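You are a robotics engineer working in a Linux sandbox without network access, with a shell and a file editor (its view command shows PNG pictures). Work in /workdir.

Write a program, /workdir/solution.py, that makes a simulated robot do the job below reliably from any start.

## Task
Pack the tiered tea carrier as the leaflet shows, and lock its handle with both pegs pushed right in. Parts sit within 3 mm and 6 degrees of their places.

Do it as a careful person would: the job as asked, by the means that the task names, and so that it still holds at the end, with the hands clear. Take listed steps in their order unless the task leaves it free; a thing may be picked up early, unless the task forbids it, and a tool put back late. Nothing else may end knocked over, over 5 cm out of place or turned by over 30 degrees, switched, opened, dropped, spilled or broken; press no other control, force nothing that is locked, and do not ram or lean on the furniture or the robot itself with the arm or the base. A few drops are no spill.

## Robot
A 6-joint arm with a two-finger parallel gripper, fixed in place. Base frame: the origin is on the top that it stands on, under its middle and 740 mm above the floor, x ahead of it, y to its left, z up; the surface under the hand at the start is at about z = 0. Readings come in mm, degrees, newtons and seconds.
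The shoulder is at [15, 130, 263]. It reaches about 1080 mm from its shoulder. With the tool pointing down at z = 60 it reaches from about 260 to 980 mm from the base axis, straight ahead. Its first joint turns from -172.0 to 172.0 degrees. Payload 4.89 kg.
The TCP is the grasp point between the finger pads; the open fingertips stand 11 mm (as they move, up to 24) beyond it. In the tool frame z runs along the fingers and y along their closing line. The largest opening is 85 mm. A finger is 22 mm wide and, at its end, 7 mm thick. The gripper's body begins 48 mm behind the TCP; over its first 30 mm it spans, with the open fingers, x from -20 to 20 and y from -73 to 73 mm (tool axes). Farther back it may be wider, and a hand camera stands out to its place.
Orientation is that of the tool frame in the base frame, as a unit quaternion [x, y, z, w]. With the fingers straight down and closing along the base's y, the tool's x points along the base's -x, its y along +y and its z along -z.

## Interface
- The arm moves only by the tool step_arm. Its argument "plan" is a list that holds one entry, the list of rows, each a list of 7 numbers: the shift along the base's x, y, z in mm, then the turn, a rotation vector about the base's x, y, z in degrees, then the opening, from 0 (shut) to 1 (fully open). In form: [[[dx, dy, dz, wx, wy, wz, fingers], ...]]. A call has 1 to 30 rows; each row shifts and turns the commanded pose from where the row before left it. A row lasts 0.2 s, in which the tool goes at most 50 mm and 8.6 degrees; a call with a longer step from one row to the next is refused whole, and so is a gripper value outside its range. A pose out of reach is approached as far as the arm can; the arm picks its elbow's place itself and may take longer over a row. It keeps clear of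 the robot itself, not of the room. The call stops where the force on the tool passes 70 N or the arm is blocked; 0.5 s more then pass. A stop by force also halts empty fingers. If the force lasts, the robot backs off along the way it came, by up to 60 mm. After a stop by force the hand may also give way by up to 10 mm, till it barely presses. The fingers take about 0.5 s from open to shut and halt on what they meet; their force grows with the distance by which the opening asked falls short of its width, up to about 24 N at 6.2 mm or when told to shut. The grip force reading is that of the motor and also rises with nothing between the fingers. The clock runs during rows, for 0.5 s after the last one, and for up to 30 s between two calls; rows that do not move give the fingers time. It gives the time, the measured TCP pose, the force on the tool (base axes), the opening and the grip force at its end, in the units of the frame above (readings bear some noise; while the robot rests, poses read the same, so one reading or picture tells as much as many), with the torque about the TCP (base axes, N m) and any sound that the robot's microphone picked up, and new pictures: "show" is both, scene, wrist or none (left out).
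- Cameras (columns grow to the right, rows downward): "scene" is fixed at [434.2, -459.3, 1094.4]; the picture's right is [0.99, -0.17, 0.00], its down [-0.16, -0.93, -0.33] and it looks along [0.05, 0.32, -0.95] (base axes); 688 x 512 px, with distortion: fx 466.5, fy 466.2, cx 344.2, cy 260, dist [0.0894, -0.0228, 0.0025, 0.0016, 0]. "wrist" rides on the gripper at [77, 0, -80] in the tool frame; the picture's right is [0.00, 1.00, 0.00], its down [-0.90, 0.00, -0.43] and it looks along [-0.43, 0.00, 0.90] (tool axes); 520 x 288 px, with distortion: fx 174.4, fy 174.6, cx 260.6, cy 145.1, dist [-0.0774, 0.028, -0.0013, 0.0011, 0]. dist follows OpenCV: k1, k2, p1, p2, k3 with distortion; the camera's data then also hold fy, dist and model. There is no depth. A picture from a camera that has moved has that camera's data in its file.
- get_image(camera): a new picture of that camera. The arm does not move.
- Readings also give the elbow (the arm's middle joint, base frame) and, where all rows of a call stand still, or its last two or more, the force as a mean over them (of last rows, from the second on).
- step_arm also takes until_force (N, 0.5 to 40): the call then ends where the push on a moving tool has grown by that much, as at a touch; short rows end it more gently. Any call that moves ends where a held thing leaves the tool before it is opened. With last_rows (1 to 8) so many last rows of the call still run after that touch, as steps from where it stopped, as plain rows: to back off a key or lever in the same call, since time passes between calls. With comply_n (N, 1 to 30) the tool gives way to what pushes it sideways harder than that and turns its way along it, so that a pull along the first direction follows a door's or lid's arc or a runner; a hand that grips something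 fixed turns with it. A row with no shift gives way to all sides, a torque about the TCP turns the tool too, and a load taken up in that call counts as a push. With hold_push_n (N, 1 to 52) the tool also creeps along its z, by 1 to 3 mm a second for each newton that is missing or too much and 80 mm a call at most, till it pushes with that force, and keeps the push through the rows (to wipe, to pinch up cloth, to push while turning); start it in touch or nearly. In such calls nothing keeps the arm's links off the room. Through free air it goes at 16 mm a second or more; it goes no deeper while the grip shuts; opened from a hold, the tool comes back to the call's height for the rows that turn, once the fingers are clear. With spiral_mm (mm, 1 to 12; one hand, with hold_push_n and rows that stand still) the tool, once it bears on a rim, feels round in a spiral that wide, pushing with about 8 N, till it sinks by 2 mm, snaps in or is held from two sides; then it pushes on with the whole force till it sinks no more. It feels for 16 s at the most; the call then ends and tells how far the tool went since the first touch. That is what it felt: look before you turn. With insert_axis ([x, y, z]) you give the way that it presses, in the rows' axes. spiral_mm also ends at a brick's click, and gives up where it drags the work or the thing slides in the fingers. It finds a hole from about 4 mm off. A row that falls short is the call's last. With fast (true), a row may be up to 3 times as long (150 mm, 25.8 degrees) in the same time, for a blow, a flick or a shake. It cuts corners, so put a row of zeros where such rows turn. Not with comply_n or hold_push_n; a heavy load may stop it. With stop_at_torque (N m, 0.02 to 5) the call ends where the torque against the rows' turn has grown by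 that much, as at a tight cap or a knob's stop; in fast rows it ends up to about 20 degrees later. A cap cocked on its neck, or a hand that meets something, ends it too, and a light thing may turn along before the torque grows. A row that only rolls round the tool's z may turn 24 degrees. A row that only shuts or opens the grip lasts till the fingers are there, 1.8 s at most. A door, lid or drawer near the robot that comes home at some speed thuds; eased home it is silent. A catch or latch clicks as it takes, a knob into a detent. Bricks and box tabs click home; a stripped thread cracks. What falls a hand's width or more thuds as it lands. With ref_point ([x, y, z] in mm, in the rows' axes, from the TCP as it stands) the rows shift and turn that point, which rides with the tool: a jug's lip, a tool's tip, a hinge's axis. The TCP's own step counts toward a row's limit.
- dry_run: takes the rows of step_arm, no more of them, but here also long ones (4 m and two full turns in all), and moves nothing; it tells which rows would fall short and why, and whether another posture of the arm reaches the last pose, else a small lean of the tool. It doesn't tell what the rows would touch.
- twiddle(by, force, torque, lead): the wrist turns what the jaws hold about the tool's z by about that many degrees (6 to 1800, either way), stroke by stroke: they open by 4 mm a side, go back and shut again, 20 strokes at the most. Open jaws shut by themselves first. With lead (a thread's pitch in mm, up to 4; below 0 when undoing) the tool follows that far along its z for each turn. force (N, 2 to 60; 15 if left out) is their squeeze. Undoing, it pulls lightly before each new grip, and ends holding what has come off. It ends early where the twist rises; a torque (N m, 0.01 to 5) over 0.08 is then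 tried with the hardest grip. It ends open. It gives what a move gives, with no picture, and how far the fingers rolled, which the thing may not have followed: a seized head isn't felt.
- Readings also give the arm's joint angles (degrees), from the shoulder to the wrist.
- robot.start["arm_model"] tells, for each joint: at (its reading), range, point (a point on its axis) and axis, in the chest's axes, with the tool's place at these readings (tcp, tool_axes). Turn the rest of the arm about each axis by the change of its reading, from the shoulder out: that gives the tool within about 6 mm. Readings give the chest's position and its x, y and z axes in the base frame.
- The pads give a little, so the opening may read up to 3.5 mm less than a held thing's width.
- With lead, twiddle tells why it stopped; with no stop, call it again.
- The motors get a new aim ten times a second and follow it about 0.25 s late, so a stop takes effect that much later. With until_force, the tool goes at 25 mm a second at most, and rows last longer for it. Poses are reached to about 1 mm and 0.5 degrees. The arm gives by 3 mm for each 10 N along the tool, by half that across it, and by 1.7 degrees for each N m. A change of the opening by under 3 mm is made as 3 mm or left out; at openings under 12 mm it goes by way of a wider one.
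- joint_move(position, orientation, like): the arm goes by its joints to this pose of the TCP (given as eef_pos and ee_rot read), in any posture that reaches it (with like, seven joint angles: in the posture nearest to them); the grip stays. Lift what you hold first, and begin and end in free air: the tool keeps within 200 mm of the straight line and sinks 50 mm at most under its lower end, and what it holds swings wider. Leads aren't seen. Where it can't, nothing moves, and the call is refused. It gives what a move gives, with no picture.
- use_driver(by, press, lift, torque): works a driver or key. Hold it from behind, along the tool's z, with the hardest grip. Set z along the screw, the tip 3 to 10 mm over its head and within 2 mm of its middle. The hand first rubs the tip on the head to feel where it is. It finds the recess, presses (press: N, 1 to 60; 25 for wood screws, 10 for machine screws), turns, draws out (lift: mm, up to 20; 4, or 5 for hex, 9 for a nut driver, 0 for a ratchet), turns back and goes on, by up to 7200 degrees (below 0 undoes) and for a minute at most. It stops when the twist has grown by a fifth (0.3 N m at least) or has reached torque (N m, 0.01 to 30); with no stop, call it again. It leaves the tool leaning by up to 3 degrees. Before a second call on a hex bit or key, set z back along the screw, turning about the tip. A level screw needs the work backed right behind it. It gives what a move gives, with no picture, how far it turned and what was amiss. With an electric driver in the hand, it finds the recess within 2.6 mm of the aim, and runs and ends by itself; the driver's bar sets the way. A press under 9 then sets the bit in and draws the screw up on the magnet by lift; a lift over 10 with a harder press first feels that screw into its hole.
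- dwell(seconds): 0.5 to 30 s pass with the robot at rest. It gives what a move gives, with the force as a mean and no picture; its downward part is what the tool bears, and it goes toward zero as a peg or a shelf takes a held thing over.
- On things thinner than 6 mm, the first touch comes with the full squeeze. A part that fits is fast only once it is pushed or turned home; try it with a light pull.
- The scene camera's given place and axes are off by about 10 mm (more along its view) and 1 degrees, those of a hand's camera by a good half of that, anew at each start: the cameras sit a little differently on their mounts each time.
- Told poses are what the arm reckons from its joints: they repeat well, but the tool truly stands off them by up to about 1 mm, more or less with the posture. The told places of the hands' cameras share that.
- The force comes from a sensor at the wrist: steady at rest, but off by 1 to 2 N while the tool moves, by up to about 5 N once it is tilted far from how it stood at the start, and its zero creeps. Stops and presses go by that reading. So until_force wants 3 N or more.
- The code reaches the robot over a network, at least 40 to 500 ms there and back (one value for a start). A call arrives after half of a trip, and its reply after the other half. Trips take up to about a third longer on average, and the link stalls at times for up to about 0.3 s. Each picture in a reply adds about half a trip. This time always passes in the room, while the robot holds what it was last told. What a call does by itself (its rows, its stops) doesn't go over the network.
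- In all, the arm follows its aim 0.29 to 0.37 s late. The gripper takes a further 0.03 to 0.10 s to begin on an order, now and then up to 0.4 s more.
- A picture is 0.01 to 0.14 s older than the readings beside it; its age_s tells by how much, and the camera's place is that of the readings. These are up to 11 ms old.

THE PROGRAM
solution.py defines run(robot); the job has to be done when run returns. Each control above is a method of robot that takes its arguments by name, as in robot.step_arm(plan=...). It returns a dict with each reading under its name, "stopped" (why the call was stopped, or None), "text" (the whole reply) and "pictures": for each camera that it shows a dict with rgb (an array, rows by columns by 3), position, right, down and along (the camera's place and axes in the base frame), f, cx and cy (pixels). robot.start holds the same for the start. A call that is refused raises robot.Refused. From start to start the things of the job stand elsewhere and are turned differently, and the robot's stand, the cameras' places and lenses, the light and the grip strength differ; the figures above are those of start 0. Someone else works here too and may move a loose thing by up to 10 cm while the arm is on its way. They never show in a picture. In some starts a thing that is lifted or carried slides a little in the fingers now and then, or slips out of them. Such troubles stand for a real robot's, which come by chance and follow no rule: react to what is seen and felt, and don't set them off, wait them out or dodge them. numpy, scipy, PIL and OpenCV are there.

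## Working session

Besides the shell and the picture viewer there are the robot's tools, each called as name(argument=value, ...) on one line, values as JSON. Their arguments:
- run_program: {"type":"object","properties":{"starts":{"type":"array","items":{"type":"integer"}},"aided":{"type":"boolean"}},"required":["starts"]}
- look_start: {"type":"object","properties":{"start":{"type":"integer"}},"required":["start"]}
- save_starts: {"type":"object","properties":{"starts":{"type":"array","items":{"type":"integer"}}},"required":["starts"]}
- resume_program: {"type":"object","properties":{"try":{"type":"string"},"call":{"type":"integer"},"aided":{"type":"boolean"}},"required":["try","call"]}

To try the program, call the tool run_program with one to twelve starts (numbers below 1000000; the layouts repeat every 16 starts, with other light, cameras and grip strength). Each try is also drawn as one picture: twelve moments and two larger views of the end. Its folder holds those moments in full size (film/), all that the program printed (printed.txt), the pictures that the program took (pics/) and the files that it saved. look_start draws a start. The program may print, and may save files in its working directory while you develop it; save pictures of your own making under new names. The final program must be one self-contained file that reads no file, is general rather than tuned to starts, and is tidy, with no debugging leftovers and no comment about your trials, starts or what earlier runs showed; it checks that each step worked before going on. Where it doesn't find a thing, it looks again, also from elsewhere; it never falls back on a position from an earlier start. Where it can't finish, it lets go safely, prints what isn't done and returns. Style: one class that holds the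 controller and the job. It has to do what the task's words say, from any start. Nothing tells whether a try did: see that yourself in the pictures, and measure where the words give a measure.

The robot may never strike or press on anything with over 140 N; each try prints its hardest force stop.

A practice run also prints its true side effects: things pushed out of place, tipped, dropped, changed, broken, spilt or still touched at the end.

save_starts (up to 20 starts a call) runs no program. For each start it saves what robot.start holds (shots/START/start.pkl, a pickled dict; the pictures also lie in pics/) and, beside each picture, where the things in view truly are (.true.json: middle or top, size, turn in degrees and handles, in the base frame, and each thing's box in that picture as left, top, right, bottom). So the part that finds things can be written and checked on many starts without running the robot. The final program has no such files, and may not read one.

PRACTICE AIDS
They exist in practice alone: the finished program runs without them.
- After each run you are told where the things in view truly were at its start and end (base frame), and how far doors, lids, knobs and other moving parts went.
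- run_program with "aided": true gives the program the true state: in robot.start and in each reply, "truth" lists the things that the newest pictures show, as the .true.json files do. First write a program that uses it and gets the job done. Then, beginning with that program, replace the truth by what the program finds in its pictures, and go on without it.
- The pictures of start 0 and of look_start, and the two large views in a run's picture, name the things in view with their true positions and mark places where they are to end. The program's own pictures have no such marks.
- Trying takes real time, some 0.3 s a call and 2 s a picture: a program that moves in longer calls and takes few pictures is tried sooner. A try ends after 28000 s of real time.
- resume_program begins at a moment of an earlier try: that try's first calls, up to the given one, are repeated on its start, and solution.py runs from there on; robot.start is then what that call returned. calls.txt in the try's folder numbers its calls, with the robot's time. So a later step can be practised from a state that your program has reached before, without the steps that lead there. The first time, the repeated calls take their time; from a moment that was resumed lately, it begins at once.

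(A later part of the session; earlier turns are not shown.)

```bash
cd /workdir && ls && wc -l src/*.py && cat src/e_job.py
```

```text
build.sh
dev
pics
runs
shots
solution.py
src
start0
v
   76 src/a_geom.py
  170 src/b_shapes.py
  334 src/c_vision.py
  241 src/d_arm.py
  545 src/e_job.py
 1366 total


# ---------------------------------------------------------------- the job

OPEN = 85.0
WHOLE_TABLE = np.array([SHOULDER[0], 0, 0]), 1100
SURE, LIKELY, CONFIRMED = 0.55, 0.36, 0.28
IN_FINGERS = (1.5, 0.4, 1.5, 1.5, 3, 1.5)
UP = np.array([0, 0, 1.0])


class Trouble(Exception):
    """A step did not go as planned."""


def new_part(kind):
    """T: its pose, if known; last: where it was last; seat: its pose in the frame, once it is packed."""
    return SimpleNamespace(kind=kind, shape=SHAPES[kind], T=None, last=None, seat=None)


class Packer:
    def __init__(self, robot):
        self.robot = robot
        self.reply = robot.start
        self.opening = OPEN
        self.mount = CAMERA_MOUNT
        self.table = None
        self.room = []
        self.frame = new_part("frame")
        self.frame.seat = np.eye(4)
        self.parts = [self.frame] + [new_part(kind) for kind, _ in STEPS]
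        self.held = None

    # ------------------------------------------------------------ moving

    def tool(self):
        T = pose(*self.reply["eef_pos"])
        T[:3, :3] = Rotation.from_quat(self.reply["ee_rot"]).as_matrix()
        return T

    def rows(self, path):
        path = np.concatenate([self.tool()[None], path])
        turn = Rotation.from_matrix(path[1:, :3, :3] @ np.swapaxes(path[:-1, :3, :3], 1, 2)).as_rotvec(degrees=True)
        return np.c_[np.diff(path[:, :3, 3], axis=0), turn, np.full(len(turn), self.opening / OPEN)].tolist()

    def step(self, path, show="none", **options):
        """Go along tool poses. Tells whether something stopped the arm."""
        rows = self.rows(path)
        while rows:
            self.reply = self.robot.step_arm(plan=[rows[:30]], show="none" if rows[30:] else show, **options)
            rows = rows[30:]
            if self.held and self.reply["opening"] < GRIPS[self.held.part.kind].width * 0.7 - 2.5:
                self.lose()
            if self.reply["stopped"]:
                return True
        return False

    def lose(self):
        part, self.held = self.held.part, None
        part.T, part.last = None, self.tool()[:3, 3] * [1, 1, 0]
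        raise Trouble(f"the {part.kind} slipped out of the fingers")

    def move(self, path, **options):
        if self.step(path, **options):
            raise Trouble(f"the arm was stopped ({self.reply['stopped']})")
        if np.linalg.norm(self.tool()[:3, 3] - path[-1][:3, 3]) > 6:
            raise Trouble("the arm fell short")

    def straight(self, goal, pace):
        return line(self.tool(), goal, pace)

    def grip(self, opening):
        self.opening = opening
        self.step([self.tool()])

    def in_reach(self, path):
        every = len(path) // 29 + 1
        return "would fall short" not in self.robot.dry_run(plan=[self.rows(path[::-every][::-1])])

    def obstacles(self, close=None, without=None):
        """Everything known to stand on the table. The hand may come close to the carrier and to one more part."""
        return self.room + [(part.shape.boxes, part.T, 0.3 if part is close or part.seat is not None else 5)
                            for part in self.parts if part.T is not None and part is not without]

    def outfit(self):
        """The fingers' opening, the obstacles and the load, as the checks of a path take them."""
        if not self.held:
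            return self.opening, self.obstacles(), None
        part = self.held.part
        others = self.obstacles(without=part)
        return GRIPS[part.kind].width, others, (part.shape.boxes, self.held.T, others)

    def way_to(self, goals):
        """The number of the first of these tool poses that has a clear way, and that way."""
        for number, goal in enumerate(goals):
            path = route(self.tool(), goal, *self.outfit(), 30 if self.held else 42)
            if path is not None and self.in_reach(path):
                return number, path
        raise Trouble("there is no clear way")

    # ------------------------------------------------------------ looking

    def snap(self, path=None, **options):
        """A picture from the hand, at rest after a move."""
        path = [self.tool()] if path is None else [*path, path[-1]]
        self.move(path, show="wrist", **options)
        picture, tool = self.reply["pictures"]["wrist"], pose(*self.reply["eef_pos"])
        tool[:3, :3] = (camera_pose(picture) @ inv(CAMERA_MOUNT))[:3, :3]
        view = make_view(picture, tool @ self.mount)
        view.tool = tool
        mask_hand(view, self.reply["opening"], 9 if self.mount is CAMERA_MOUNT else 4)
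        view.table = table_tone(view) if self.table is None else self.table
        return view

    def overview(self):
        picture = self.robot.get_image(camera="scene")["pictures"]["scene"]
        view = make_view(picture, camera_pose(picture))
        view.table = table_tone(view)
        return view

    def look_at(self, point, distance, yaw=None):
        """A picture of a point from about above it, with the camera towards yaw as far as can be."""
        now = polar(self.tool())[3]
        goals, costs = [], []
        for turn, lean, farther in itertools.product(range(-180, 180, 20), (-12, -27, 3, 18, -42), (0, 60, 130)):
            T = hand_pose(*point, (now if yaw is None else yaw) + turn, lean)
            goals.append(T @ pose(pitch=-13) @ pose(z=-distance - farther) @ pose(pitch=13) @ pose(*-CAMERA_MOUNT[:3, 3]))
            costs.append(abs(turn) / (150 if yaw is None else 30) + ((lean + 12) / 20) ** 2 + farther / 50)
        self.opening = OPEN
        costs = costs + 3 * crowding(clearances(np.array(goals), *self.outfit()) - 8)
        return self.snap(self.way_to(cheapest(goals, costs, 8))[1])

    def survey(self):
        """Pictures of the whole table from high up, all round the middle of the scene camera's view."""
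        camera = camera_pose(self.robot.start["pictures"]["scene"])
        middle = polar(camera @ pose(z=-camera[2, 3] / camera[2, 2]))[0]
        views = []
        for aside, radius, height, turn in ((-35, 480, 380, 180), (0, 500, 380, 180), (35, 460, 380, 180),
                                            (45, 400, 340, 90), (5, 400, 340, 45), (-40, 400, 340, 20)):
            bearings = middle + aside * np.array([1, 0.7, 0.4])
            views.append(self.snap(self.way_to(from_polar([(b, radius, height, b + turn, -10, 0) for b in bearings]))[1]))
        return views

    def learn_mount(self, views, known):
        """Calibrate the hand's camera on big parts; known: their kinds and rough poses."""
        fits = []
        for kind, T in known:
            shape, matches = SHAPES[kind], []
            for view in (view for view in views if shown(shape, T, view) > 0.6):
                starts = [T] + [nearest_turn(kind, near, T) for near in search(shape, view, T[:3, 3], 24, 1)]
                fit = max((fit_edges(shape, start, [view]) for start in starts), key=lambda fit: fit.share)
                matches += fit.matches if fit.share > 0.55 else []
            if len(matches) > 1:
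                fits.append(SimpleNamespace(shape=shape, T=T, matches=matches))
        self.mount = calibrate(fits, views, self.mount)

    def is_free(self, kind, T):
        """Whether a part could stand there, with all else that is known."""
        others = [(boxes, place, 0) for boxes, place, _ in self.obstacles()] + [(PLATE, np.eye(4), 0)]
        boxes = SHAPES[kind].boxes
        return body_gaps(T[None], boxes if kind == "frame" else hull(boxes), others).min() > -6

    def seek(self, views, centre, radius, kinds=SHAPES):
        """Look for the parts whose place isn't known."""
        for kind in kinds:
            missing, fits = [part for part in self.parts if part.kind == kind and part.T is None], []
            for view in [*views, None]:
                for T in search(SHAPES[kind], view, centre, radius, 4) if missing and view else ():
                    if self.is_free(kind, T) and all(gap(T, fit.T) > 8 for fit in fits if fit.quality > LIKELY):
                        fits.append(judge(kind, T, views))
                for fit in sorted(fits, key=lambda fit: -fit.quality):
                    if missing and fit.quality > (SURE if view else LIKELY) and self.is_free(kind, fit.T):
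                        missing.pop().T = fit.T

    def take_stock(self):
        """Find the leaflet and every part, and calibrate the hand's camera on the way."""
        views = self.survey()
        self.table = np.median([view.table for view in views], axis=0)
        for view in views:
            view.table = self.table
        rough = [(kind, best_guess(kind, views, *WHOLE_TABLE)) for kind in ("frame", "caddy tier", "lid", "handle")]
        self.learn_mount(views, [(kind, T) for kind, T in rough if T is not None])
        leaflet = find_leaflet(views + [self.overview()])
        if leaflet is not None:
            self.room = [(LEAFLET[0], leaflet @ LEAFLET[1], 14), (BEHIND_LEAFLET, leaflet, 14)]
        self.seek(views, *WHOLE_TABLE)
        if self.frame.T is None:
            self.hunt(self.frame)
        bearing = polar(self.frame.T)[0]
        views += [self.look_at(self.frame.T[:3, 3] + 40 * UP, 260, bearing + turn) for turn in (30, 120, 210, 300)]
        self.learn_mount(views, [(part.kind, part.T) for part in self.parts if part.T is not None and part.shape.period == 180])
        for part in self.parts:
            if part.T is not None:
                part.T = judge(part.kind, part.T, views).T
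        self.seek(views, *WHOLE_TABLE)

    def hunt(self, part):
        """Look for a part where it was last, then where the scene camera hints at it, then all over the table."""
        def places():
            if part.last is not None:
                yield part.last
            for T in search(part.shape, self.overview(), *WHOLE_TABLE, 6):
                if self.is_free(part.kind, T):
                    yield T[:3, 3]
            middle = polar(self.tool() if self.frame.T is None else self.frame.T)[0]
            for radius, aside in ((800, 0), (800, -25), (800, 25), (450, 60), (450, 0), (450, -60), (800, -50)):
                yield from_polar((middle + aside, radius, 0, 0, 0, 0))[0, :3, 3]

        for place in places():
            try:
                self.seek([self.look_at(place, 330)], place, 320, [part.kind])
            except Trouble:
                continue
            if part.T is not None:
                return
        raise Trouble(f"the {part.kind} can't be found")

    def track(self, part, views):
        """Measure a loose part anew; it may have been moved. Tells whether it is still about where it was."""
        before = part.T
        screens = [(other.shape.boxes, other.T) for other in self.parts
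                   if other is not part and other.T is not None and gap(other.T, before) < 260]
        spread = ON_TABLE if before[2, 3] < 2 else (5, 5, 2, 3, 3, 5)
        fit = judge(part.kind, before, views, spread, screens)
        if fit.quality < SURE:
            starts = search(part.shape, views[-1], before[:3, 3], 18, 2)
            fit = max([fit] + [judge(part.kind, T, views, spread, screens) for T in starts], key=lambda fit: fit.quality)
        if fit.quality > CONFIRMED:
            part.T = nearest_turn(part.kind, fit.T, before)
        else:
            part.T, part.last = None, before[:3, 3] * [1, 1, 0]
            self.seek(views[-1:], part.last, 130, [part.kind])
        return part.T is not None and gap(part.T, before) < 12 and abs(wrap(yaw_of(part.T) - yaw_of(before))) < 12

    def packed(self):
        return [part for part in self.parts if part.seat is not None]

    def carrier(self):
        """The frame and all that is packed in it, as one shape."""
        return joined([(part.shape, part.seat) for part in self.packed()])

    def set_frame(self, T):
        for part in self.packed():
            part.T = T @ part.seat

    def track_carrier(self, view, screens=()):
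        """Measure the carrier anew; it may have been nudged or moved. Tells whether the picture confirms a pose."""
        carrier, before = self.carrier(), self.frame.T
        fit = fit_edges(carrier, before, [view], (1, 1, 0.3, 0.05, 0.05, 0.5), screens=screens)
        if fit.share < 0.6 and fit.count > 40:
            top = [part for part in self.packed() if part.kind in ("frame", "caddy tier", "cup tier", "lid")][-1]
            starts = [before @ pose(*shift) for shift in lattice((-16, -8, 0, 8, 16), (-4, 4), [0])]
            starts += [nearest_turn(top.kind, T, top.T) @ inv(top.seat) for T in search(top.shape, view, top.T[:3, 3], 130, 3)]
            other = max((fit_edges(carrier, T, [view], screens=screens) for T in starts), key=lambda fit: fit.share * (fit.count > 40))
            if other.share > fit.share + 0.12:
                fit = other
        if fit.share > 0.45:
            self.set_frame(fit.T)
        return fit.share > 0.45 and fit.count > 40

    def track_held(self, view):
        """Measure how the held part sits in the fingers; it may have slid."""
        held, screens = self.held, [(self.carrier().boxes, self.frame.T)]
        shape, before = held.part.shape, view.tool @ held.T
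        fit = fit_edges(shape, before, [view], IN_FINGERS, 3, screens, held.pivot)
        if fit.share < held.share - 0.15:
            slides = [pose(x, 0, z, 0, pitch) for x, z, pitch in itertools.product((-4, 0, 4), (0, -4, -8), (-16, -8, 0, 8, 16))]
            other = max((fit_edges(shape, before @ held.pivot @ slide @ inv(held.pivot), [view], IN_FINGERS, 3, screens, held.pivot)
                         for slide in slides), key=lambda fit: fit.share)
            if other.share > fit.share + 0.12:
                fit = other
        held.T, held.share = inv(view.tool) @ fit.T, fit.share

    # ------------------------------------------------------------ taking a part

    def way_out(self, grasp, part, in_hand):
        """The shifts that lift a grasped part clear, drawing it out from under anything that overhangs it."""
        grips, others = GRIPS[part.kind], self.obstacles(without=part)
        load = part.shape.boxes, in_hand, others
        for distance in (0, 25, 50, 80):
            ways = [np.array([(0, 0, 0), (0, 0, 7), (x, y, 7), (x, y, 45)]) for x, y, _ in ring(distance, 16 if distance else 1)]
            costs = []
            for way in ways:
                shifts = [shift for a, b in zip(way, way[1:]) for shift in np.linspace(a, b, 4)] + [way[-1] + 40 * UP]
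                gaps = clearances(np.array([shifted(grasp, shift) for shift in shifts]), grips.width, others, load)
                costs.append(crowding((gaps - np.minimum(gaps[0] - 1, 0)).min(0)[None])[0])
            for way in cheapest(ways, costs, 1):
                return way[1:] if distance else way[-1:]
        return None

    def way_in(self, grasp, part):
        """The pose from which the open hand looks at a part and goes straight for it."""
        for hover in (grasp @ pose(z=-85), shifted(grasp @ pose(z=-40), 45 * UP), shifted(grasp, 80 * UP), grasp @ pose(z=-55)):
            if clearances(line(grasp, hover, 10, True), GRIPS[part.kind].wide, self.obstacles(part)).min() > 0:
                return hover
        return None

    def put_costs(self, part, puts):
        """How well the hand fits at these tool poses, and on the way down to them, with the fingers eased."""
        opening, others = GRIPS[part.kind].width + 9, self.obstacles(without=part)
        return crowding(np.min([clearances(shifted(puts, lift * UP), opening, others) for lift in (0, 25, 60, 110)], axis=0))

    def choose_grasp(self, part, targets):
        """The best way to hold a part that suits both its place and one of the targets, or None."""
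        grips, sides = GRIPS[part.kind], part.T @ turns(part.kind)
        takes = sides[:, None] @ grips.poses
        puts = self.put_costs(part, (targets[:, None] @ grips.poses).reshape(-1, 4, 4)).reshape(len(targets), -1)
        costs = crowding(clearances(takes.reshape(-1, 4, 4), grips.wide, self.obstacles(part))).reshape(len(sides), -1)
        costs += puts.min(0) + grips.costs + 0.15 * (1 - takes[..., :3, 0] @ self.tool()[:3, 0])
        for side, i in cheapest(list(np.ndindex(costs.shape)), costs.ravel(), 20):
            grasp = takes[side, i]
            hover = self.way_in(grasp, part)
            shifts = None if hover is None else self.way_out(grasp, part, inv(grips.poses[i]))
            path = None if shifts is None else route(self.tool(), hover, grips.wide, self.obstacles(), None, 42)
            if path is not None and self.in_reach(np.r_[path, [grasp], [shifted(grasp, shift) for shift in shifts]]):
                part.T = sides[side]
                return SimpleNamespace(path=path, hold=grips.poses[i], pivot=grips.pivots[i], back=inv(grasp) @ hover, shifts=shifts)
        return None

    def pick(self, part, targets):
        """Take a part up so that it can be put at one of the targets. Tells whether there is a way to."""
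        grips = GRIPS[part.kind]
        for _ in range(4):
            if part.T is None:
                self.hunt(part)
            plan = self.choose_grasp(part, targets)
            if plan is None:
                return False
            self.opening = grips.wide
            views = [self.snap(plan.path)]
            if self.track(part, views):
                near = twist(untwist(plan.back) * 42 / np.linalg.norm(plan.back[:3, 3]))
                views.append(self.snap(self.straight(part.T @ plan.hold @ near, 20)))
                if self.track(part, views):
                    break
        else:
            raise Trouble(f"the {part.kind} doesn't stay where it is seen")
        self.move(self.straight(part.T @ plan.hold, 5), until_force=8)
        self.grip(0)
        if abs(self.reply["opening"] - grips.width) > 4:
            raise Trouble(f"the fingers didn't close on the {part.kind}")
        self.held = SimpleNamespace(part=part, T=inv(plan.hold), pivot=plan.pivot, share=0.7)
        keys = [self.tool()] + [shifted(self.tool(), shift) for shift in plan.shifts]
        self.track_held(self.snap(np.concatenate([line(a, b, 12) for a, b in zip(keys, keys[1:])])))
        return True

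    # ------------------------------------------------------------ putting a part down

    def aim(self, target, shift):
        """The tool pose that holds the part shifted from a target, along the target's axes."""
        return target @ pose(*shift) @ inv(self.held.T)

    def lower(self, target):
        """Lower the held part gently until it rests. Gives its pose as seen from the target."""
        self.step(line(self.tool(), self.aim(target, -4 * UP), 1.2, True), until_force=5)
        return inv(target) @ self.tool() @ self.held.T

    def let_go(self):
        part, self.held.part.T = self.held.part, self.tool() @ self.held.T
        self.held = None
        self.grip(GRIPS[part.kind].width + 9)

    def withdraw(self, height=75):
        """Rise straight up, open the hand and take a picture."""
        self.move(self.straight(shifted(self.tool(), height * UP), 20))
        self.opening = OPEN
        return self.snap(np.repeat([self.tool()], 2, axis=0))

    def free_spots(self, part):
        """Poses at an easy reach where a fresh picture shows bare table and nothing is known to stand."""
        bearing, size = polar(self.frame.T)[0], np.abs(part.shape.boxes[:, :4]).max() + 45
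        spots = from_polar([(bearing + aside, radius, 0, 0, 0, 0) for aside in range(-70, 71, 7) for radius in range(420, 741, 40)]) @ DOWN
        spots = spots[body_gaps(spots, np.array([[-size, size, -size, size, 0, 50]]), self.obstacles(without=part)).min(1) > 0]
        view, patch = self.overview(), np.vstack([ring(size + 30, 12), ring(size / 2, 6)])
        bare = colour_map(view, "table")[pixels(view, project(view, carry(spots, patch))[0])].min(1) > 0.5
        return np.array(cheapest(spots, np.where(bare, [gap(spot, self.frame.T) for spot in spots], np.inf), 3)).reshape(-1, 4, 4)

    def set_down(self, spots):
        """Stand the held part on one of these places on the table."""
        part = self.held.part
        targets = (spots[:, None] @ np.array([pose(yaw=yaw) for yaw in range(0, 360, 30)])).reshape(-1, 4, 4)
        targets = cheapest(targets, self.put_costs(part, targets @ inv(self.held.T)), 6)
        number, path = self.way_to([self.aim(target, 45 * UP) for target in targets])
        self.track_held(self.snap(path))
        self.move(self.straight(self.aim(targets[number], 8 * UP), 5), until_force=6)
        self.lower(targets[number])
        self.let_go()
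        part.T = pose(*part.T[:2, 3], 0, yaw_of(part.T))
        self.track(part, [self.withdraw()])

    def regrasp(self, part):
        """Move a part to a free spot, where it can be held in any way."""
        spots = self.free_spots(part)
        if not len(spots) or not (self.held or self.pick(part, np.concatenate([spots @ pose(yaw=yaw) for yaw in range(0, 360, 90)]))):
            raise Trouble(f"there is no way to hold the {part.kind}")
        self.set_down(spots)

    # ------------------------------------------------------------ packing

    def target(self, kind, seat):
        """Where a part belongs; it follows the tier that it stands in or on."""
        tiers = [part.seat for part in self.packed() if "tier" in part.kind]
        if not tiers or kind in ("handle", "peg"):
            return self.frame.T @ seat
        return self.frame.T @ pose(*tiers[-1][:2, 3], 0, wrap(yaw_of(tiers[-1]), 180)) @ seat

    def line_up(self, path, **options):
        """Move, then measure the held part and the carrier. Tells whether the carrier was made out."""
        view = self.snap(path, **options)
        self.track_held(view)
        return self.track_carrier(view, [(self.held.part.shape.boxes, view.tool @ self.held.T)])

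    def bring(self, seat, shift):
        """Carry the held part to a shift from its seat. Gives the seat, turned as suits the hand."""
        part = self.held.part
        seats = seat @ turns(part.kind)
        seats = cheapest(seats, self.put_costs(part, self.target(part.kind, seats) @ inv(self.held.T)), 6)
        if not seats:
            self.regrasp(part)
            raise Trouble(f"the {part.kind} had to be held in another way")
        hovers = [self.aim(self.target(part.kind, seat), shift) for seat in seats]
        number, path = self.way_to(hovers)
        before = self.frame.T
        if not self.line_up(path):
            peeks = [hovers[number] @ pose(0, aside, -20) for aside in (110, -110)]
            peeks.sort(key=lambda peek: -gap(peek @ self.held.T, hovers[number]))
            if not any(self.line_up(self.way_to([peek])[1]) for peek in peeks if clearances(peek[None], *self.outfit()).min() > 0):
                raise Trouble("the carrier can't be made out")
        if gap(before, self.frame.T) > 8 or abs(wrap(yaw_of(before) - yaw_of(self.frame.T))) > 5:
            raise Trouble("the carrier has been moved")
        return seats[number]

    def measure_seat(self, part, seat, view):
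        """How far a part that was let go in the carrier lies from its seat, and how well that is seen."""
        self.track_carrier(view, [(part.shape.boxes, part.T)])
        target, screens = self.target(part.kind, seat), [(self.carrier().boxes, self.frame.T)]
        fit = max((fit_edges(part.shape, T, [view], (3, 3, 1.5, 2, 2, 3), screens=screens) for T in (target, part.T)), key=lambda fit: fit.share)
        part.T = fit.T
        return inv(target) @ fit.T, fit.share

    def put(self, seat):
        """Lower the held part into its seat, let go, and check that it sits there."""
        part, kind = self.held.part, self.held.part.kind
        over, ready = (184 - seat[2, 3]) * UP, (32 if kind == "handle" else 9) * UP
        seat = self.bring(seat, over)
        self.move(self.straight(self.aim(self.target(kind, seat), over), 25))
        for aside in ((0, 0, 0), (0, 0, 0), *ring(1.2, 4)):
            self.line_up(self.straight(self.aim(self.target(kind, seat), ready + 2 * UP), 5), until_force=6)
            target = self.target(kind, seat) @ pose(*aside)
            self.move(self.straight(self.aim(target, ready), 3))
            if self.lower(target)[2, 3] < 2.8:
                break
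        else:
            raise Trouble(f"the {kind} doesn't go down into its place")
        self.let_go()
        off, share = self.measure_seat(part, seat, self.withdraw())
        if share < 0.4 or np.linalg.norm(off[:2, 3]) > 2.5 or off[2, 3] > 2.2 or tilt_of(off) > (2 if "tier" in kind or kind == "lid" else 5):
            raise Trouble(f"the {kind} doesn't sit right")
        part.seat = inv(self.frame.T) @ self.target(kind, seat) @ (pose(*off[:2, 3], 0, yaw_of(off)) if "tier" in kind else np.eye(4))
        self.set_frame(self.frame.T)

    def start_peg(self, seat):
        """Feed the held peg into its hole, a little nose down so that its head rides onto the handle, and let go."""
        part = self.held.part
        slant = pose(13.6, 0, 4.5) @ pose(pitch=2.5) @ pose(-13.6, 0, -4.5)
        self.bring(seat, (-32, 0, 30))
        self.line_up(self.straight(self.aim(self.frame.T @ seat @ slant, (-30, 0, 0)), 5), until_force=6)
        self.move(self.straight(self.aim(self.frame.T @ seat @ slant, (-28, 0, 0)), 2))
        self.step(line(self.tool(), self.aim(self.frame.T @ seat @ slant, (-14, 0, 0)), 1.5, True), until_force=5)
        if (inv(self.frame.T @ seat) @ self.tool() @ self.held.T)[0, 3] < -19:
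            self.move(self.straight(self.aim(self.frame.T @ seat @ slant, (-32, 0, 0)), 5))
            raise Trouble("the peg doesn't go into its hole")
        self.let_go()

    def peg_gap(self, part, seat, view):
        """How far a peg in its hole is from home, or None if it isn't seen there."""
        self.track_carrier(view, [(part.shape.boxes, part.T)])
        screens = [(self.carrier().boxes, self.frame.T)]
        fit = max((fit_edges(part.shape, self.frame.T @ seat @ pose(-out), [view], (3, 1, 0.3, 1, 1, 2), screens=screens)
                   for out in range(0, 25, 3)), key=lambda fit: fit.share)
        part.T = fit.T
        return -(inv(self.frame.T @ seat) @ fit.T)[0, 3] if fit.share > 0.45 else None

    def push_peg(self, part, seat):
        """Push a peg that is in its hole right in with the shut fingertips, and check it."""
        for beyond in (1.5, 2.5, 4, None):
            out = self.peg_gap(part, seat, self.withdraw(50))
            if out is None:
                part.T, part.last = None, part.T[:3, 3] * [1, 1, 0]
                raise Trouble("the peg isn't in its hole")
            if out < 1 and beyond != 1.5:
                part.seat = seat
                return self.set_frame(self.frame.T)
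            if beyond is None:
                raise Trouble("the peg doesn't go right in")
            home, self.opening = self.frame.T @ seat, 0
            costs = crowding(np.min([clearances(home @ pose(x) @ PEG_PUSHES, 0, self.obstacles(without=part)) for x in (0, -out - 6)], axis=0))
            pushes = cheapest(PEG_PUSHES, costs + 0.2 * np.arange(len(costs)) - PEG_PUSHES[:, :3, 0] @ (inv(home) @ self.tool())[:3, 0], 4)
            number, path = self.way_to([home @ pose(-out - 6, 0, 30) @ push for push in pushes])
            self.move(path)
            self.move(self.straight(home @ pose(-out - 6) @ pushes[number], 5), until_force=6)
            self.step(line(self.tool(), home @ pose(beyond) @ pushes[number], 1.5, True), until_force=4 + 2 * beyond)
            self.move(self.straight(home @ pose(-8) @ pushes[number], 5))

    def recover(self):
        """Get the hand clear after trouble, keeping hold of what it carries."""
        if not self.held:
            self.grip(max(self.opening, self.reply["opening"] + 12).__round__() if self.reply["opening"] < 73 else OPEN)
        for height in (120, 60, 30):
            goal = shifted(self.tool(), height * UP)
            if self.tool()[2, 3] < 260 and self.in_reach(goal[None]):
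                self.step(self.straight(goal, 15))
                return

    def do_step(self, kind, seat):
        if not self.held:
            loose = [part for part in self.parts if part.kind == kind and part.seat is None]
            loose.sort(key=lambda part: np.inf if part.T is None else gap(part.T, self.target(kind, seat)))
            if not any(self.pick(part, self.target(kind, seat) @ turns(kind)) for part in loose):
                self.regrasp(loose[0])
                if not self.pick(loose[0], self.target(kind, seat) @ turns(kind)):
                    raise Trouble(f"there is no way to hold the {kind}")
        part = self.held.part
        if kind == "peg":
            self.start_peg(seat)
            self.push_peg(part, seat)
        else:
            self.put(seat)

    def pack(self):
        self.take_stock()
        for kind, seat in STEPS[len(self.packed()) - 1:]:
            for tries_left in range(4, -1, -1):
                try:
                    self.do_step(kind, seat)
                    break
                except Trouble as trouble:
                    self.note(trouble)
                    if not tries_left:
                        raise
                    self.recover()


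def run(robot):
    Packer(robot).pack()
```

```bash
cd /workdir && cat src/a_geom.py src/b_shapes.py
```

```text
"""Pack the tiered tea carrier and lock its handle with both pegs.

Lengths are in mm and angles in degrees. A pose is a 4 x 4 matrix in the base frame. A part's
own frame has its origin in the middle of its underside and its x along its length.
"""
import itertools
from types import SimpleNamespace

import cv2
import numpy as np
from scipy.spatial.transform import Rotation


# ---------------------------------------------------------------- poses

def pose(x=0.0, y=0.0, z=0.0, yaw=0.0, pitch=0.0, roll=0.0):
    T = np.eye(4)
    T[:3, :3] = Rotation.from_euler("ZYX", [yaw, pitch, roll], degrees=True).as_matrix()
    T[:3, 3] = x, y, z
    return T


def twist(step):
    """The pose of a small step: a shift, then a rotation vector in radians."""
    T = np.eye(4)
    T[:3, :3] = Rotation.from_rotvec(step[3:]).as_matrix()
    T[:3, 3] = step[:3]
    return T


def untwist(T):
    return np.r_[T[:3, 3], Rotation.from_matrix(T[:3, :3]).as_rotvec()]


def inv(T):
    return np.linalg.inv(T)


def carry(T, points):
    return points @ np.swapaxes(T[..., :3, :3], -1, -2) + T[..., None, :3, 3]


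def wrap(angle, period=360.0):
    return (angle + period / 2) % period - period / 2


def yaw_of(T):
    return np.degrees(np.arctan2(T[1, 0], T[0, 0]))


def tilt_of(T):
    return np.degrees(np.arccos(np.clip(T[2, 2], -1, 1)))


def gap(A, B):
    """The level distance between two poses."""
    return np.linalg.norm(A[:2, 3] - B[:2, 3])


def ring(radius, count, z=0.0, x=0.0):
    a = (np.arange(count) + 0.5) * 2 * np.pi / count
    return np.c_[x + radius * np.cos(a), radius * np.sin(a), np.full(count, z)]


def lattice(xs, ys, zs):
    return np.array(list(itertools.product(xs, ys, zs)), float)


def corners(box):
    return lattice(box[0:2], box[2:4], box[4:6])



def cheapest(options, costs, count):
    """The few options that cost least, in order; an endless cost rules one out."""
    return [options[i] for i in np.argsort(costs)[:count] if np.isfinite(costs[i])]

# ---------------------------------------------------------------- the parts' shapes
# A box is (x0, x1, y0, y1, z0, z1). An edge sample is a row of 13 numbers: its place, its
# direction, the normals of the two faces that meet there, and its sort.

SMOOTH, CREASE, BRIGHT_RIM = 0, 1, 2


def both_ends(*boxes):
    return [b for x0, x1, *rest in boxes for b in ((x0, x1, *rest), (-x1, -x0, *rest))]


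def rim_boxes(a, b, inner_a, inner_b, z0, z1):
    return both_ends((inner_a, a, -b, b, z0, z1)) + [(-a, a, inner_b, b, z0, z1), (-a, a, -b, -inner_b, z0, z1)]


def box_edges(boxes, spacing):
    """Samples of the outward edges of a body that is made of boxes."""
    rows, eye, solid = [], np.eye(3), np.array(boxes, float).reshape(-1, 3, 2)
    for box, axis, i, j in itertools.product(solid, range(3), (0, 1), (0, 1)):
        u, v = (axis + 1) % 3, (axis + 2) % 3
        length = box[axis, 1] - box[axis, 0]
        count = max(1, round(length / spacing))
        for k in range(count):
            place = eye[axis] * (box[axis, 0] + length * (k + 0.5) / count) + eye[u] * box[u, i] + eye[v] * box[v, j]
            rows.append([*place, *eye[axis], *eye[u] * (2 * i - 1), *eye[v] * (2 * j - 1), CREASE])
    edges = np.unique(np.array(rows), axis=0)
    for a, b in ((1, 1), (1, -1), (-1, 1)):
        probe = (edges[:, :3] + 0.2 * (a * edges[:, 6:9] + b * edges[:, 9:12]))[:, None]
        edges = edges[~((probe > solid[..., 0]) & (probe < solid[..., 1])).all(2).any(1)]
    return edges


def circle_edge(radius, z, count, x=0.0, up=1, outward=1, sort=CREASE):
    out = ring(1, count)
    face = np.tile([0, 0, up], (count, 1))
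    return np.c_[ring(radius, count, z, x), np.cross(face, out), face, outward * out, np.full(count, sort)]


def side_edges(radius, z, flare=0.0, count=48):
    """Samples round a turned wall; only those on the outline show."""
    out = ring(1, count)
    facets = [carry(pose(yaw=turn * 180 / count), out) - [0, 0, flare] for turn in (-1, 1)]
    return np.c_[ring(radius, count, z), out * flare + [0, 0, 1], *facets, np.full(count, SMOOTH)]


def round_boxes(radius, z0, z1):
    return [(-radius * a, radius * a, -radius * b, radius * b, z0, z1) for a, b in ((0.92, 0.38), (0.7, 0.7), (0.38, 0.92))]


def box_halo(x0, x1, b, top, margin, spacing=20):
    """Rows (x, y, height, outward x, outward y) of places just beside an oblong."""
    xs = np.linspace(x0, x1, int((x1 - x0) / spacing) + 4)[1:-1]
    ys = np.linspace(-b, b, int(2 * b / spacing) + 4)[1:-1]
    return np.array([(x, s * (b + margin), top, 0, s) for x in xs for s in (-1, 1)]
                    + [(x + s * margin, y, top, s, 0) for y in ys for x, s in ((x0, -1), (x1, 1))], float)


def round_halo(radius, top):
    return np.c_[ring(radius, 16, top), ring(1, 16)[:, :2]]


def make_shape(boxes, edges, skin, halo, period, cell, colours):
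    """skin: (colour, points) that show from above; period: the turn that leaves the part the same;
    cell: the step of a search for it; colours: what its middle may look like."""
    return SimpleNamespace(boxes=np.array(boxes, float), edges=np.vstack(edges), skin=skin, halo=halo,
                           period=period, cell=cell, colours=colours)


def tier_shape(pockets, radius, ribs):
    boxes = rim_boxes(80, 55, 74, 49, 5, 51) + [(-80, 80, -55, 55, 5, 14)]
    edges = [box_edges(boxes, 7)] + [circle_edge(radius, 14, 20, x, outward=-1) for x in pockets]
    rim = np.vstack([lattice(range(-60, 61, 20), (-52, 52), [51]), lattice((-77, 77), range(-40, 41, 20), [51])])
    skin = [("red", rim), ("red", np.vstack([ring(radius / 2, 5, 10, x) for x in pockets])),
            ("gold", np.vstack([lattice(ribs, (-14, 0, 14), [14]), lattice((-30, 0, 30), (-29, 29), [14])]))]
    return make_shape(boxes + [(-73, 73, -48, 48, 0, 5)], edges, skin, box_halo(-80, 80, 55, 51, 7), 180, 6, ("red", "gold"))


def frame_shape():
    boxes = rim_boxes(97, 63, 74, 49, 0, 18) + [(-97, 97, -63, 63, 0, 13)]
    boxes += both_ends((82.3, 91.7, -17.8, 17.8, 0, 139), (82.3, 91.7, -10, 10, 0, 166.5))
    skin = [("dark", lattice(range(-90, 91, 30), (-56, -20, 20, 56), [18])),
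            ("dark", lattice((-87, 87), (-6, 6), (60, 100, 135, 155)))]
    return make_shape(boxes, [box_edges(boxes, 7)], skin, box_halo(-97, 97, 63, 18, 8), 180, 7, ("dark",))


def lid_shape():
    boxes = [(-80, 80, -55, 55, 5, 13)]
    edges = [box_edges(boxes, 6), circle_edge(9.3, 31, 14)]
    skin = [("red", lattice((-75, -55, -35, 35, 55, 75), (-50, -28, 0, 28, 50), [13])), ("red", lattice([0], (-34, 34), [13]))]
    boxes += [(-73, 73, -48, 48, 0, 5)] + round_boxes(10, 13, 31)
    return make_shape(boxes, edges, skin, box_halo(-80, 80, 55, 13, 7), 180, 6, ("red", "yellow"))


def handle_shape():
    boxes = [(-81.2, 81.2, -18, 18, 0, 12), (-114, 114, 11, 18, 0, 12), (-114, 114, -18, -11, 0, 12),
             (-62, 62, -7, 7, 38, 52), (-62.5, 62.5, -8.9, 8.9, 40, 50)]
    boxes += both_ends((92.8, 114, -18, 18, 0, 12), (48.5, 59.5, -7, 7, 12, 38))
    skin = [("dark", lattice((-108, -72, -40, -15, 15, 40, 72, 108), (-12, 12), [12])), ("dark", lattice(range(-56, 57, 28), [0], [48]))]
    return make_shape(boxes, [box_edges(boxes, 5)], skin, box_halo(-114, 114, 18, 12, 7), 180, 5, ("dark",))


def peg_shape():
    """The origin is under the head's middle and the shank points along x."""
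    boxes = [(-8.6, 8.6, -7.6, 7.6, 0.4, 19.6), (8.6, 29, -4, 4, 1, 8)]
    tip = [(33.7, y, z, 0, 1, 0, 1, 0, 0, 0, 0, s, CREASE) for y in (-1.2, 0, 1.2) for z, s in ((2.6, -1), (6.4, 1))]
    edges = box_edges(boxes, 2.5)
    skin = [("tan", lattice((-4, 4), (-4, 4), [17])), ("tan", lattice((14, 19, 24, 29), [0], [6]))]
    head, shank = box_halo(-9, 9, 8, 20, 5, 9), box_halo(9, 34, 4, 8, 5, 9)
    halo = np.vstack([head[head[:, 3] < 1], shank[shank[:, 3] > -1]])
    return make_shape(boxes + [(29, 34, -2, 2, 2.5, 6.5)], [edges[edges[:, 0] < 28.9], tip], skin, halo, 360, 3, ("tan",))


def caddy_shape(colour):
    edges = [circle_edge(23.7, 33, 40), circle_edge(23.3, 0.5, 24, up=-1)] + [side_edges(23.7, z) for z in (6, 13, 20, 27)]
    skin = [(colour, np.vstack([ring(19, 10, 33), ring(8, 4, 33)]))]
    return make_shape(round_boxes(23.5, 0, 33), edges, skin, round_halo(29, 33), 0, 4, (colour,))


def cup_shape():
    edges = [circle_edge(20, 32.7, 32, sort=BRIGHT_RIM), circle_edge(17.7, 32.7, 32, outward=-1, sort=BRIGHT_RIM)]
    edges += [side_edges(r, z, 0.1) for r, z in ((18, 14), (18.7, 20))]
    skin = [("white", np.vstack([ring(18, 12, 33), ring(8, 4, 33)]))]
    return make_shape(round_boxes(18.5, 12, 32) + round_boxes(15, 0, 12), edges, skin, round_halo(25, 33), 0, 3, ("white",))


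SHAPES = {
    "frame": frame_shape(),
    "caddy tier": tier_shape((-34, 34), 25, (-5, 0, 5)),
    "cup tier": tier_shape((-47, 0, 47), 18.7, (-23.5, 23.5)),
    "lid": lid_shape(),
    "handle": handle_shape(),
    "green caddy": caddy_shape("green"),
    "yellow caddy": caddy_shape("yellow"),
    "cup": cup_shape(),
    "peg": peg_shape(),
}

LEAFLET = np.array([[-210, 210, -3, 3, 0, 297]], float), pose(y=-67, roll=-26.8)
BEHIND_LEAFLET = np.array([[-210, 210, 0, 130, 0, 120], [-1500, 1500, 130, 400, 0, 1500]], float)

# The leaflet's steps: each part with its place in the frame.
STEPS = [
    ("caddy tier", pose(z=13)),
    ("green caddy", pose(-34, 0, 22.5)),
    ("yellow caddy", pose(34, 0, 22.5)),
    ("cup tier", pose(z=59)),
    ("cup", pose(0, 0, 68.5)),
    ("cup", pose(-47, 0, 68.5)),
    ("cup", pose(47, 0, 68.5)),
    ("lid", pose(z=105)),
    ("handle", pose(z=139)),
    ("peg", pose(-100.6, 0, 151)),
    ("peg", pose(100.6, 0, 151, 180)),
]


def joined(members):
    """One shape from shapes at poses that are about square to one another, less the edges where they touch."""
    boxes, edges = [], []
    for shape, T in members:
        square = pose(*T[:3, 3], 180 * round(yaw_of(T) / 180))
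        ends = np.sort(carry(square, shape.boxes.reshape(-1, 3, 2).transpose(0, 2, 1)), axis=1)
        boxes.append(ends.transpose(0, 2, 1).reshape(-1, 6))
        own = shape.edges
        edges.append(np.c_[carry(T, own[:, :3]), (own[:, 3:12].reshape(-1, 3, 3) @ T[:3, :3].T).reshape(-1, 9), own[:, 12]])
    for i, j in itertools.permutations(range(len(members)), 2):
        points = edges[i][:, None, :3]
        edges[i] = edges[i][~((points > boxes[j][:, 0::2] - 1.2) & (points < boxes[j][:, 1::2] + 1.2)).all(2).any(1)]
    return SimpleNamespace(boxes=np.vstack(boxes), edges=np.vstack(edges), period=180)
```

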